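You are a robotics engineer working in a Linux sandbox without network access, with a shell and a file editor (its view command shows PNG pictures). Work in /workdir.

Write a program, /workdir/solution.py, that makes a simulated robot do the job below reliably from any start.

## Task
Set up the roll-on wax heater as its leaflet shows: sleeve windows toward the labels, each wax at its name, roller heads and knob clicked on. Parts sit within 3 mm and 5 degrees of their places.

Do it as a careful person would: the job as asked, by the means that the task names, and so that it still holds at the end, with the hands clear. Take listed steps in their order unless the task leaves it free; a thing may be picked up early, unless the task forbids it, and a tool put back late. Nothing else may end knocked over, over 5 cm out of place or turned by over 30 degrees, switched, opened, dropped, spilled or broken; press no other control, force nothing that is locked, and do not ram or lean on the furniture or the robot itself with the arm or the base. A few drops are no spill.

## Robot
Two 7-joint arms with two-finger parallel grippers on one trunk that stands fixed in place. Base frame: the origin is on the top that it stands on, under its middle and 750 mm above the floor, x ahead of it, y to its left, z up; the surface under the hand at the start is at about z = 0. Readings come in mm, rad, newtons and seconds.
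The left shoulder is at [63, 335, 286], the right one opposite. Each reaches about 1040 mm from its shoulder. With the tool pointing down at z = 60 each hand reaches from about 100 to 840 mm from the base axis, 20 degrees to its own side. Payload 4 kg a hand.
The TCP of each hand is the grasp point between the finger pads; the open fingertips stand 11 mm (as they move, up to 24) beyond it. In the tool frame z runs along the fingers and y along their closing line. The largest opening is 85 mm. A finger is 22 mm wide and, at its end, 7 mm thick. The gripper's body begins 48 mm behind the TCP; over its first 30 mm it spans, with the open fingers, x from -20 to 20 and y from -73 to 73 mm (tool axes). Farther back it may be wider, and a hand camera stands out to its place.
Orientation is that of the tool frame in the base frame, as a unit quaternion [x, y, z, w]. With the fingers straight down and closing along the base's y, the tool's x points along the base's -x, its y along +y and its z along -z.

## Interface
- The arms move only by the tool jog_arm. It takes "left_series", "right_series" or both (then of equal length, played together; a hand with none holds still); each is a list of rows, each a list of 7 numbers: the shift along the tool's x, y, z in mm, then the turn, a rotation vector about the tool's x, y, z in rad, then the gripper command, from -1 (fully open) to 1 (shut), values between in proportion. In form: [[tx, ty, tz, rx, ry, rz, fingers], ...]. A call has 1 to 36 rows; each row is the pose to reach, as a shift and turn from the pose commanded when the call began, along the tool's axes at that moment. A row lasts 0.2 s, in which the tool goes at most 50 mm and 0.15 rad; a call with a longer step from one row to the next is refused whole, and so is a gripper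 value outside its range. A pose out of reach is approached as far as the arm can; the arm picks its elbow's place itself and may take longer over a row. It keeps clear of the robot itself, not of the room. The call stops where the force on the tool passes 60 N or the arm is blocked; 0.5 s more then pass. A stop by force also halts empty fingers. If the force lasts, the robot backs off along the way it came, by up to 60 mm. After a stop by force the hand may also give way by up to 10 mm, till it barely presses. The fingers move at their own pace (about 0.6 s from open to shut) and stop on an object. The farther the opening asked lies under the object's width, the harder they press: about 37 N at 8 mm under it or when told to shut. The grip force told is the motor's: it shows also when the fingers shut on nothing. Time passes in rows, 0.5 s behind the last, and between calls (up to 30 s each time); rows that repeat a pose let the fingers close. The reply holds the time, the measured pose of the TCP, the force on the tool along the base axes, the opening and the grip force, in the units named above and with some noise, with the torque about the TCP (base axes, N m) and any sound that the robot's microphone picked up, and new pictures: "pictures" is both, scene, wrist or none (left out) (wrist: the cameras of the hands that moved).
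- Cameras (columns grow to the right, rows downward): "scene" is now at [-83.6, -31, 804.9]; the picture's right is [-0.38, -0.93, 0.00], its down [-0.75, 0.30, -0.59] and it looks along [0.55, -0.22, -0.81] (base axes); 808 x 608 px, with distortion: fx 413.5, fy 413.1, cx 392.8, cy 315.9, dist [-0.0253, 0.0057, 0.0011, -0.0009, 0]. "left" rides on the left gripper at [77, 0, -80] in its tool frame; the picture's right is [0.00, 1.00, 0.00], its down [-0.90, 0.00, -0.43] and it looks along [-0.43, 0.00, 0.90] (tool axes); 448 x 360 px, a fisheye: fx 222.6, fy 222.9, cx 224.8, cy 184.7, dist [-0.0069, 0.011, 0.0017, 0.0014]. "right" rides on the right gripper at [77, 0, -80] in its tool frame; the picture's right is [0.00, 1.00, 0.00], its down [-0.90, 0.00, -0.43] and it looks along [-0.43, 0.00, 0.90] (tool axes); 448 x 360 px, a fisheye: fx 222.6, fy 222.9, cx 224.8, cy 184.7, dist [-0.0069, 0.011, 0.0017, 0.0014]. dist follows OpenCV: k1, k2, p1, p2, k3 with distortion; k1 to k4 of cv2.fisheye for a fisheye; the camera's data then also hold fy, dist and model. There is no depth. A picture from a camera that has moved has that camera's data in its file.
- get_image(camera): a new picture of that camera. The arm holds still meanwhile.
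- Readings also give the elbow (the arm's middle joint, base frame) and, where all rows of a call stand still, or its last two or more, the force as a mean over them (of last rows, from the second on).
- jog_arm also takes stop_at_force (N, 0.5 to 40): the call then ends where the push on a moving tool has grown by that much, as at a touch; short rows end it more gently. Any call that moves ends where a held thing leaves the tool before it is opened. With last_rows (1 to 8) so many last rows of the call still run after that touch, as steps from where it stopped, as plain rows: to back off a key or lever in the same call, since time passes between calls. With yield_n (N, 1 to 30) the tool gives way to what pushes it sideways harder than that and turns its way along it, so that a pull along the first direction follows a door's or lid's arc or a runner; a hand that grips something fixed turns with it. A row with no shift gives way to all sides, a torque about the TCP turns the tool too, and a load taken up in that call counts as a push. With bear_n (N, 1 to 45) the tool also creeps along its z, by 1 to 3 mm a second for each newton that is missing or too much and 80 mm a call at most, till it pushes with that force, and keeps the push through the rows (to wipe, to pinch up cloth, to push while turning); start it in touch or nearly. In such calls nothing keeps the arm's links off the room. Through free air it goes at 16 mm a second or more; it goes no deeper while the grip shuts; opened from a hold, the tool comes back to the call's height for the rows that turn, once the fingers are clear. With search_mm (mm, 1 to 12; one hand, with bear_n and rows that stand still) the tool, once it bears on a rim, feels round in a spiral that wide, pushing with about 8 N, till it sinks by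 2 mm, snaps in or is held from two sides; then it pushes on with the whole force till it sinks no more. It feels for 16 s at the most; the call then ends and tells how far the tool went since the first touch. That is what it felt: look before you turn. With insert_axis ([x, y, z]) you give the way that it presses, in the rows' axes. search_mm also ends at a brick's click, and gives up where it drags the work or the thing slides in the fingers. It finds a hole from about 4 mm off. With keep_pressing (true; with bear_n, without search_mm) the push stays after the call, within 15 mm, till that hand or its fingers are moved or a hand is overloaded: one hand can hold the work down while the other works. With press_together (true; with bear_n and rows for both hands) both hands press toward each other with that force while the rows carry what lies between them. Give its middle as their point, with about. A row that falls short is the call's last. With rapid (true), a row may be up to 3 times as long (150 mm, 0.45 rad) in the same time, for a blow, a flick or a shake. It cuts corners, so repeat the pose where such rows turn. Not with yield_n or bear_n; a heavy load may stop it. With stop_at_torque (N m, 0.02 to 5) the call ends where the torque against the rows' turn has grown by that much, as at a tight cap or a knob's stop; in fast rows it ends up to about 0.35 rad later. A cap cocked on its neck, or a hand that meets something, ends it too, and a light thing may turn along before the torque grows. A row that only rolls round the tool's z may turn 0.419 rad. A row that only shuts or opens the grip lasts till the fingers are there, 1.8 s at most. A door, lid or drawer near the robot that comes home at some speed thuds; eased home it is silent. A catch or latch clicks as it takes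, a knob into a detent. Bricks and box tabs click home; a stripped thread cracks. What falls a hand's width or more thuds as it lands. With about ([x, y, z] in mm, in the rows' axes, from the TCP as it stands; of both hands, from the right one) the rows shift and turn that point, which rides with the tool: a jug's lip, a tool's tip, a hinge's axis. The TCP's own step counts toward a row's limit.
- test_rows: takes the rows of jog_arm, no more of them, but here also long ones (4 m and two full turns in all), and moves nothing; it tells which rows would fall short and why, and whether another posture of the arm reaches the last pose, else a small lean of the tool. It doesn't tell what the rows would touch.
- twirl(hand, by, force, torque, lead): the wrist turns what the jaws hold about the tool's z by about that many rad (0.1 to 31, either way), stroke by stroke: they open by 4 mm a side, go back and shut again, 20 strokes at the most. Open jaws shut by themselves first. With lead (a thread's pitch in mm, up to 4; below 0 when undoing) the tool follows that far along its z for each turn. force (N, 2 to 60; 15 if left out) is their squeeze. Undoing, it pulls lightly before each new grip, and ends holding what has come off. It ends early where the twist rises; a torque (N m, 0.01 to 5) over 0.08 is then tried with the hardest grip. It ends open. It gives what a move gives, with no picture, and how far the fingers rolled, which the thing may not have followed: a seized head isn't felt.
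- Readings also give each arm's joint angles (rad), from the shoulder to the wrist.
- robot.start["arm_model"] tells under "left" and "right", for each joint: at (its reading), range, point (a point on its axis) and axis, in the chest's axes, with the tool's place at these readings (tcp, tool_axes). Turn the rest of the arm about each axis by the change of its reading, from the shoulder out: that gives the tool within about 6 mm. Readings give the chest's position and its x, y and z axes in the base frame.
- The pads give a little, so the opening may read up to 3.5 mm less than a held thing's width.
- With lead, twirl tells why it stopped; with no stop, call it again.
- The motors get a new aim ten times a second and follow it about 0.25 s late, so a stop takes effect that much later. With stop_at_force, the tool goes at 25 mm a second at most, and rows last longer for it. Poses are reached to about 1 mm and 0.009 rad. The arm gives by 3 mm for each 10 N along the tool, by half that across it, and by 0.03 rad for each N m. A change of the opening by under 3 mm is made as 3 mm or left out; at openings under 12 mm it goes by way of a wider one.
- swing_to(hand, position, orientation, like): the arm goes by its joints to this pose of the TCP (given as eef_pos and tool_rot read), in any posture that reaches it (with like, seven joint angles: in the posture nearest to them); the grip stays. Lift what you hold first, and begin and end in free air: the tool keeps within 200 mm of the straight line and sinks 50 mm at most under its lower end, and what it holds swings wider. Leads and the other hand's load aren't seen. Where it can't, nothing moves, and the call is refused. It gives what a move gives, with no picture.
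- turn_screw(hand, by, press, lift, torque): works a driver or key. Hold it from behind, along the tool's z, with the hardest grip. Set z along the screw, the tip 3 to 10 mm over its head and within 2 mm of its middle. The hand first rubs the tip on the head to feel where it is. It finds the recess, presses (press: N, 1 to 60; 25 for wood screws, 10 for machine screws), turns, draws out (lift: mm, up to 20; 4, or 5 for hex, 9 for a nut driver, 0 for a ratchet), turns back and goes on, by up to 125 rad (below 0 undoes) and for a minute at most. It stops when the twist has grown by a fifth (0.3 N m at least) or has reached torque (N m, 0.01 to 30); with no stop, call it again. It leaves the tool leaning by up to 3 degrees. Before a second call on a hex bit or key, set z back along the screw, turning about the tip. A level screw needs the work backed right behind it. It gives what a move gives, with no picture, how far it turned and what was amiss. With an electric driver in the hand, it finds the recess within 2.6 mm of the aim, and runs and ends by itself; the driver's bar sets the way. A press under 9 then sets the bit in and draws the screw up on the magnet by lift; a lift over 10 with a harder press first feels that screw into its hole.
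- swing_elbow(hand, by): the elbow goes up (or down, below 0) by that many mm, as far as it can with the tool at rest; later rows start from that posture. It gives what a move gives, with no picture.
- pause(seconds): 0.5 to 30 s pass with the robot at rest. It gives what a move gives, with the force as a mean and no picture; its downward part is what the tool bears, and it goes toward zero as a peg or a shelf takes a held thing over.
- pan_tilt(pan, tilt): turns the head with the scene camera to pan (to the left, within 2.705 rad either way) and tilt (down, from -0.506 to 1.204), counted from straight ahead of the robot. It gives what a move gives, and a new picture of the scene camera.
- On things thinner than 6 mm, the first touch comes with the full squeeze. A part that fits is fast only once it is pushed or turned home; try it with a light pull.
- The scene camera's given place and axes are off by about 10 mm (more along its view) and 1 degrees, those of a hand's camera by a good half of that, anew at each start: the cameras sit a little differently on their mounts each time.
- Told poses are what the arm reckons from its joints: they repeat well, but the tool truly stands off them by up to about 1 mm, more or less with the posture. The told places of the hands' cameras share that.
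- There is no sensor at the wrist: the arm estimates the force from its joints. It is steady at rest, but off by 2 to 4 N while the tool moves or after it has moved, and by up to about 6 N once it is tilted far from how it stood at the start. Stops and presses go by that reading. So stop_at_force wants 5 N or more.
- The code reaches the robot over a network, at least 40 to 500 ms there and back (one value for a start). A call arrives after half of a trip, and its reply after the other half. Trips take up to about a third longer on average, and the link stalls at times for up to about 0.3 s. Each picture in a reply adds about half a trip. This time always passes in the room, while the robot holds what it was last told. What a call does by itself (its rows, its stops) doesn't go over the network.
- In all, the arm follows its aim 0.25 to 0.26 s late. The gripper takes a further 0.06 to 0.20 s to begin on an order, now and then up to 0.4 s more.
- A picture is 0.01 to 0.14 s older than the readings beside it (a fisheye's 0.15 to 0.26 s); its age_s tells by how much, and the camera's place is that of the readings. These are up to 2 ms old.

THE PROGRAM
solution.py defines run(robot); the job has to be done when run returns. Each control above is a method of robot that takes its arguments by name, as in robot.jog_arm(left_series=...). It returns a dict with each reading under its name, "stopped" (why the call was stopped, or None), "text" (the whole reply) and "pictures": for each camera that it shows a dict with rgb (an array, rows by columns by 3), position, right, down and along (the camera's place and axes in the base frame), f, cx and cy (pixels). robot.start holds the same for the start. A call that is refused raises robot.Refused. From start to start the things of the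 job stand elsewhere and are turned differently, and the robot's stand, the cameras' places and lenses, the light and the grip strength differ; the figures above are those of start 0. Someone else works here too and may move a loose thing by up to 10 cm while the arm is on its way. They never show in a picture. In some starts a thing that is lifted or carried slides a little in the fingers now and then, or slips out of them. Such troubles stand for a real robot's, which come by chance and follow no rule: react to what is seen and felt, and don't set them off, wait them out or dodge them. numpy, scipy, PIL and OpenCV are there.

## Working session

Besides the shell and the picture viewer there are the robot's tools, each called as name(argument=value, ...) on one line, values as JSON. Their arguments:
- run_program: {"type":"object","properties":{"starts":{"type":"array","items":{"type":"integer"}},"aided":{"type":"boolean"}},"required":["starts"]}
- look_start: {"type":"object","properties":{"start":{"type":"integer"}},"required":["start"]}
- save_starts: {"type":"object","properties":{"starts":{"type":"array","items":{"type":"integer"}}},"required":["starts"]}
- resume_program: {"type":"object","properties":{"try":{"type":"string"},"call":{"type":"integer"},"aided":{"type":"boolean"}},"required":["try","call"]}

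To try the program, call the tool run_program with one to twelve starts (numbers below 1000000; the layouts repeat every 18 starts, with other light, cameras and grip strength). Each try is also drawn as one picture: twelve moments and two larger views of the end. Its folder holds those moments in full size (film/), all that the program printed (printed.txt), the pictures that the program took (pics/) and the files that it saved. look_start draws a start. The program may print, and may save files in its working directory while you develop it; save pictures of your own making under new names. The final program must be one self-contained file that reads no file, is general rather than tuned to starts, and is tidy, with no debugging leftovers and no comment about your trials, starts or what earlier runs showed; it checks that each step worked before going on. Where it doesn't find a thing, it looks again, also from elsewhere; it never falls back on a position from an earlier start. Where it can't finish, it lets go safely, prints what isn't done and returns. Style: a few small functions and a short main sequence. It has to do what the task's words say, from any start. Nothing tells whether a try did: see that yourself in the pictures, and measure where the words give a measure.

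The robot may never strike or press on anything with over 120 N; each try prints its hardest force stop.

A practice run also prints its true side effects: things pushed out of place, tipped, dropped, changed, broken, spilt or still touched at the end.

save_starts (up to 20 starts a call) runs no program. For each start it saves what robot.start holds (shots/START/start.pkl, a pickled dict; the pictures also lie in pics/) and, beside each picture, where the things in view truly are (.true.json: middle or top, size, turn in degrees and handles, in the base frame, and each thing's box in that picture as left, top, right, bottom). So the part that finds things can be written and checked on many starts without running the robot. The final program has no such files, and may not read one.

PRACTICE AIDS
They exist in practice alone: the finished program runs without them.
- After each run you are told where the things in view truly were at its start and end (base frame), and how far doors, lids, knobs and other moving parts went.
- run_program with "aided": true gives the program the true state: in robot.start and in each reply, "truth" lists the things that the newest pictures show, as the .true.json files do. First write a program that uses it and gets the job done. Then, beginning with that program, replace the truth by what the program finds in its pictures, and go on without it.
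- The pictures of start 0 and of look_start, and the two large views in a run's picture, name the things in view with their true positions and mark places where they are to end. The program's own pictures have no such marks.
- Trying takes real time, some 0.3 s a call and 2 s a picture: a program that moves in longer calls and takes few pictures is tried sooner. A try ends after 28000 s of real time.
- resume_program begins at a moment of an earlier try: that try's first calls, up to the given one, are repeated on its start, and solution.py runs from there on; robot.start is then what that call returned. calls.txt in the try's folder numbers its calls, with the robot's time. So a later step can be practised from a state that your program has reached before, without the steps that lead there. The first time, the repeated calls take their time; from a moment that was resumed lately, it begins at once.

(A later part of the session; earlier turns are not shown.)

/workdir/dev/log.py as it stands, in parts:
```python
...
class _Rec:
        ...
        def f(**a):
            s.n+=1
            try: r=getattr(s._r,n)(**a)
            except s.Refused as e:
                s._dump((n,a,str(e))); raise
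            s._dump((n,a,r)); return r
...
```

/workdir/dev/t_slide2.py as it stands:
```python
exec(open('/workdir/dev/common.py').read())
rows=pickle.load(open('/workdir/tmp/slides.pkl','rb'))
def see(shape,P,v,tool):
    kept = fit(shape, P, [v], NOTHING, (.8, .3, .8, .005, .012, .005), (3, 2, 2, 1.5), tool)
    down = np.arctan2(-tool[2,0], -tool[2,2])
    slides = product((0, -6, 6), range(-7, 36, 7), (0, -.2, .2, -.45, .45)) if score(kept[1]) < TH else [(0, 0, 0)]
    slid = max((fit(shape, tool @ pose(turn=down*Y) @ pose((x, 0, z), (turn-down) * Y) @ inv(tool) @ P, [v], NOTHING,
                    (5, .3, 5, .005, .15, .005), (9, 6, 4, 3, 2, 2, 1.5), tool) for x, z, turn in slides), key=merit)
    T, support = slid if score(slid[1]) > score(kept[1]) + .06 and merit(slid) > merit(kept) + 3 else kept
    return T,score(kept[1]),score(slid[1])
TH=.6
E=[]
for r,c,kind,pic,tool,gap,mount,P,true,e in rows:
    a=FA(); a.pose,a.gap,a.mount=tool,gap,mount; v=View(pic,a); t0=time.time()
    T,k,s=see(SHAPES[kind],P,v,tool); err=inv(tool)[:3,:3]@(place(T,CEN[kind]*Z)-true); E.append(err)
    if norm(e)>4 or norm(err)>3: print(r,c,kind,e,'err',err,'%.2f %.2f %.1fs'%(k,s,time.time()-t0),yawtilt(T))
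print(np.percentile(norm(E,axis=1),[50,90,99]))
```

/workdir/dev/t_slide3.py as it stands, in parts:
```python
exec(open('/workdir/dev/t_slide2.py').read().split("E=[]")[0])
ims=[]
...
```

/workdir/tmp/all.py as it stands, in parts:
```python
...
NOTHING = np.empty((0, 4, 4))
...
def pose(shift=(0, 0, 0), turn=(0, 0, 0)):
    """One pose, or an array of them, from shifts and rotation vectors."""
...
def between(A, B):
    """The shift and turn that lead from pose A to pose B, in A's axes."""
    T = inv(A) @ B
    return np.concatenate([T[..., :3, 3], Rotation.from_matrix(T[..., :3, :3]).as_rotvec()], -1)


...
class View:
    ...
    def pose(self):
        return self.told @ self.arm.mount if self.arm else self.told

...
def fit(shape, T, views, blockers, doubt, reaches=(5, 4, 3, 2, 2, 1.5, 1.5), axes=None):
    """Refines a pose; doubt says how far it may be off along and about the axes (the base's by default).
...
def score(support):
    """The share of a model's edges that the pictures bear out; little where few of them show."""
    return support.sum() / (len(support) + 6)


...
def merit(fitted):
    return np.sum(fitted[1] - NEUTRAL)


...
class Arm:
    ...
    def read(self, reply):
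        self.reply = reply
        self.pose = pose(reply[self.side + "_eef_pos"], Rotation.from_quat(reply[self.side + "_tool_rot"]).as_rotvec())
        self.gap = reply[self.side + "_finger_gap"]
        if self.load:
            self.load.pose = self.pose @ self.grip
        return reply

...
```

View /workdir/tmp/a.png

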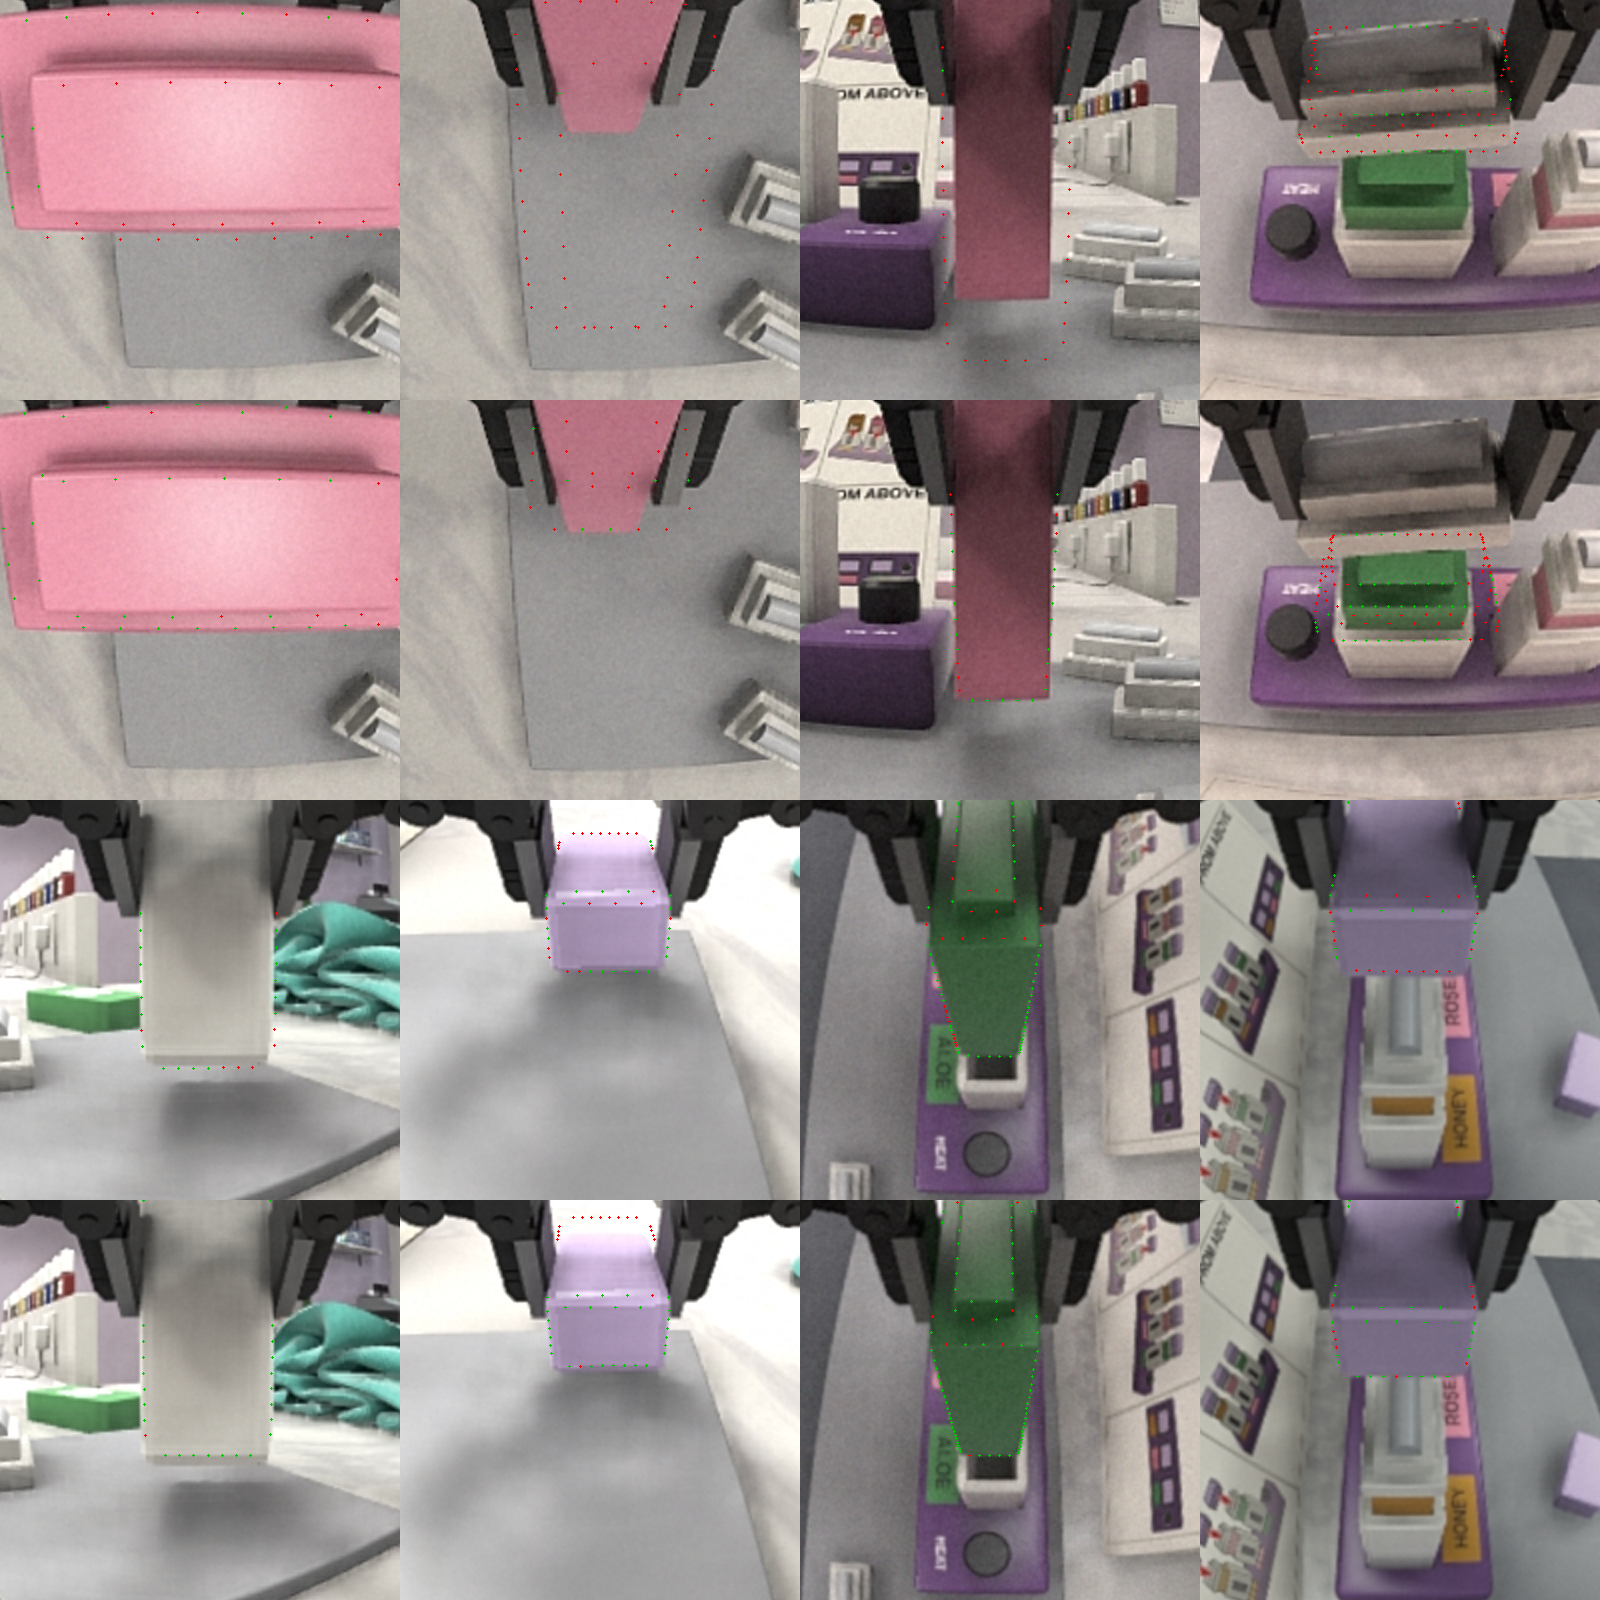

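```bash
cd /workdir && python3 - <<'EOF'
s=open('dev/t_slide2.py').read()
a=s.index("    slid = max("); b=s.index("    return T,score")
s=s[:a]+'''    def worth(f):
        off = between(tool, f[0] @ inv(P) @ tool)
        return merit(f) - PR * (norm(off[:3]) + 60 * norm(off[3:]))
    slid = max((fit(shape, tool @ pose(turn=down*Y) @ pose((x, 0, z), (turn-down) * Y) @ inv(tool) @ P, [v], NOTHING,
                    (5, .3, 5, .005, .15, .005), (9, 6, 4, 3, 2, 2, 1.5), tool) for x, z, turn in slides), key=worth)
    T, support = slid if score(slid[1]) > max(score(kept[1]) + .06, .45) and worth(slid) > merit(kept) + 2 else kept
'''+s[b:]
s=s.replace("TH=.6","TH=.6; PR=float(sys.argv[1])").replace("if norm(e)>4 or norm(err)>3","if norm(err)>3")
open('dev/t_slide2.py','w').write(s)
EOF
(OMP_NUM_THREADS=1 python3 dev/t_slide2.py .15 > tmp/p1 & OMP_NUM_THREADS=1 python3 dev/t_slide2.py .3 > tmp/p2; wait); cat tmp/p1 tmp/p2
```

```text
014_start0 215 rose [0.09 0.45 0.4 ] err [-2.71 -0.4  -2.49] 0.37 0.58 1.6s [134.8    3.19]
014_start0 237 rose [ 5.58 -0.34 -4.95] err [-5.49  0.39  5.26] 0.74 0.75 0.1s [19.18 89.71]
014_start0 255 rose [-34.98   0.13  -4.22] err [35.03 -0.01  4.18] 0.09 0.25 1.5s [-135.2     0.68]
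014_start0 282 rose [-17.08   0.26  19.94] err [ 3.51 -0.26 -7.06] 0.12 0.54 1.3s [44.99 19.63]
014_start10 190 sleeve [-3.16 -0.22  4.23] err [-0.58  0.18  3.94] 0.33 0.74 1.1s [-14.88   1.26]
014_start11 470 cover [ 1.45  0.18 -0.07] err [-4.06 -0.18  5.17] 0.23 0.49 1.1s [-74.97   3.97]
014_start5 183 sleeve [0.57 0.22 0.02] err [-0.33 -0.09  4.36] 0.48 0.56 1.2s [73.28 89.26]
014_start5 623 cover [-0.   -0.23 -0.4 ] err [-3.74  0.15  0.32] 0.43 0.54 1.0s [45.01  8.3 ]
015_start1 234 aloe [0.15 0.03 3.37] err [-2.49 -0.03  4.22] 0.47 0.63 1.3s [-46.02   0.24]
015_start15 897 cover [-0.46  0.76  0.17] err [-1.34 -0.74  3.22] 0.46 0.54 1.0s [134.53   0.78]
015_start4 370 cover [ 0.7   0.26 -0.04] err [-1.21 -0.18  3.19] 0.42 0.57 1.2s [131.5    2.27]
[0.8  1.71 7.29]
014_start0 215 rose [0.09 0.45 0.4 ] err [-2.71 -0.4  -2.49] 0.37 0.58 1.4s [134.8    3.19]
014_start0 237 rose [ 5.58 -0.34 -4.95] err [-5.49  0.39  5.26] 0.74 0.75 0.1s [19.18 89.71]
014_start0 255 rose [-34.98   0.13  -4.22] err [35.03 -0.01  4.18] 0.09 0.25 1.2s [-135.2     0.68]
014_start0 282 rose [-17.08   0.26  19.94] err [ 4.33 -0.14 -3.23] 0.12 0.50 1.2s [44.89  3.76]
014_start10 190 sleeve [-3.16 -0.22  4.23] err [-0.58  0.18  3.94] 0.33 0.74 1.1s [-14.88   1.26]
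014_start11 470 cover [ 1.45  0.18 -0.07] err [-4.06 -0.18  5.17] 0.23 0.49 1.2s [-74.97   3.97]
014_start5 183 sleeve [0.57 0.22 0.02] err [-0.33 -0.09  4.36] 0.48 0.56 1.1s [73.28 89.26]
014_start5 623 cover [-0.   -0.23 -0.4 ] err [-2.65  0.12  4.53] 0.43 0.53 1.1s [45.06  1.38]
015_start1 234 aloe [0.15 0.03 3.37] err [-2.49 -0.03  4.22] 0.47 0.63 1.4s [-46.02   0.24]
015_start15 897 cover [-0.46  0.76  0.17] err [-1.34 -0.74  3.22] 0.46 0.54 1.0s [134.53   0.78]
015_start4 370 cover [ 0.7   0.26 -0.04] err [-1.21 -0.18  3.19] 0.42 0.57 1.2s [131.5    2.27]
[0.81 1.71 6.21]
```

```bash
cd /workdir && python3 dev/t_self.py '01[45]*' | cut -c1-170
```

```text
MISS 17 014_start0 256 [532. 432. 377.] 0.23 613.0 [-0.9  1.1 -0.3  1.2 -0.6  1.   1.9] 61
MISS 209 014_start0 358 [436. 426. 348.] 0.17 505.0 [-0.8  0.9 -0.2  1.1 -0.7  1.2  1.8] 34
MISS 16 014_start16 201 [424. 357. 328.] 0.75 308.0 [-3.1 -1.2 -1.6  0.7 -1.9  1.7  1.3] 170
MISS 163 014_start16 476 [554. 502. 388.] 0.0 584.0 [-3.1 -1.2 -1.5  1.2 -1.8  1.5  1.1] 272
MISS 17 014_start16 558 [489. 456. 371.] 0.84 502.0 [-3.1 -1.2 -1.6  0.6 -1.5  1.5  0.5] 141
MISS 30 014_start16 848 [568. 519. 395.] 0.67 570.0 [-3.1 -1.3 -1.6  0.7 -1.7  1.3  0.7] 183
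MISS 190 014_start5 341 [412. 405. 320.] 0.41 431.0 [-0.5  0.8 -0.   0.8 -0.2  1.7 -0.8] 9
MISS 79 014_start5 508 [423. 432. 351.] -0.0 426.0 [ 0.2  0.5  0.2  1.6 -0.1  1.1 -0.7] 17
MISS 260 015_start15 107 [315. 334. 288.] 0.0 311.0 [ 1.   0.1 -0.2  2.   0.   1.  -1. ] 14
MISS 230 015_start15 655 [440. 443. 359.] -0.0 462.0 [-0.3  0.7 -0.   1.3  0.   1.2  1.4] 12
MISS 8 015_start15 1093 [449. 452. 362.] -0.0 472.0 [ 0.1  0.5 -0.   1.6  0.   1.1 -0.9] 11
MISS 22 015_start16 260 [399. 330. 328.] 0.0 350.0 [-0.   0.3 -0.5  1.9  0.5  0.9  1.7] 46
MISS 12 015_start16 300 [472. 394. 358.] -0.0 413.0 [-0.2  0.5  0.2  1.9 -0.4  0.7 -1.6] 25
MISS 176 015_start4 84 [350. 356. 314.] 0.0 346.0 [ 0.8  0.2 -0.2  1.9  0.1  1.   0.2] 21
MISS 290 015_start7 283 [ 73. 129. 210.] 0.94 146.0 [-0.7  0.8  2.6  2.  -0.   2.   2.8] 400
MISS 209 015_start7 357 [223. 222. 211.] 0.57 192.0 [-3.1 -1.6  0.6  2.2  0.9  2.1  0.2] 565
MISS 218 015_start8 142 [ 68. 137. 201.] 0.84 154.0 [-1.3 -0.8  0.6  2.1  0.1  1.9  0.3] 391
MISS 218 015_start8 150 [ 76. 137. 205.] 0.67 170.0 [-1.3 -0.8  0.6  2.1  0.1  1.9  0.3] 394
ok 015_start8 140 [ 75. 184. 201.] 0.95 144.0 [-1.  -0.8  0.6  2.1  0.   1.7 -0.1] 390
ok 015_start8 157 [ 85. 160. 217.] 1.04 170.0 [-1.3 -0.8  0.6  1.9  0.   2.   0.3] 381
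ok 015_start8 24 [120. 142. 220.] 0.66 170.0 [-0.1 -0.6 -0.7  2.1 -0.2  1.6 -1.5] 260
ok 015_start8 27 [120. 142. 220.] 0.86 153.0 [ 1.1 -0.2 -1.4  1.9  0.2  1.3 -1.7] 88
ok 015_start6 45 [214. 121. 194.] 0.81 197.0 [ 0.7 -0.  -0.5  2.4  0.2  0.9  2.4] 4
ok 015_start6 47 [213. 121. 195.] 0.8 198.0 [ 0.5  0.1 -0.3  2.2  0.   1.1  1.8] 18
ok 015_start7 49 [181. 122. 189.] 0.68 208.0 [ 0.9 -0.   0.2  2.4  0.   1.   2.4] 8
ok 015_start7 51 [180. 122. 189.] 0.68 208.0 [ 0.8  0.4  0.9  2.2 -0.3  1.2  0.7] 100
ok 014_start16 512 [143. 124. 184.] 0.67 190.0 [ 1.  -0.3 -1.2  2.3 -0.1  0.9 -1.3] 127
ok 015_start16 768 [145. 124. 190.] 0.67 233.0 [-0.3  0.  -0.5  2.3 -0.1  1.2  2.4] 11
ok 015_start16 770 [145. 124. 190.] 1.0 233.0 [ 0.6  0.1 -1.2  2.2 -0.1  1.   2.1] 46
ok 014_start16 510 [145. 125. 190.] 0.66 233.0 [ 0.4  0.1 -0.9  2.3  0.1  1.2 -2.5] 22
ok 015_start7 352 [125. 131. 200.] 0.76 193.0 [-2.6  0.1  1.4  2.3 -0.   1.2  2.5] 36
ok 015_start7 724 [157. 127. 186.] 0.74 185.0 [ 0.4 -0.2 -0.8  2.3 -0.3  1.2  2.6] 79
```

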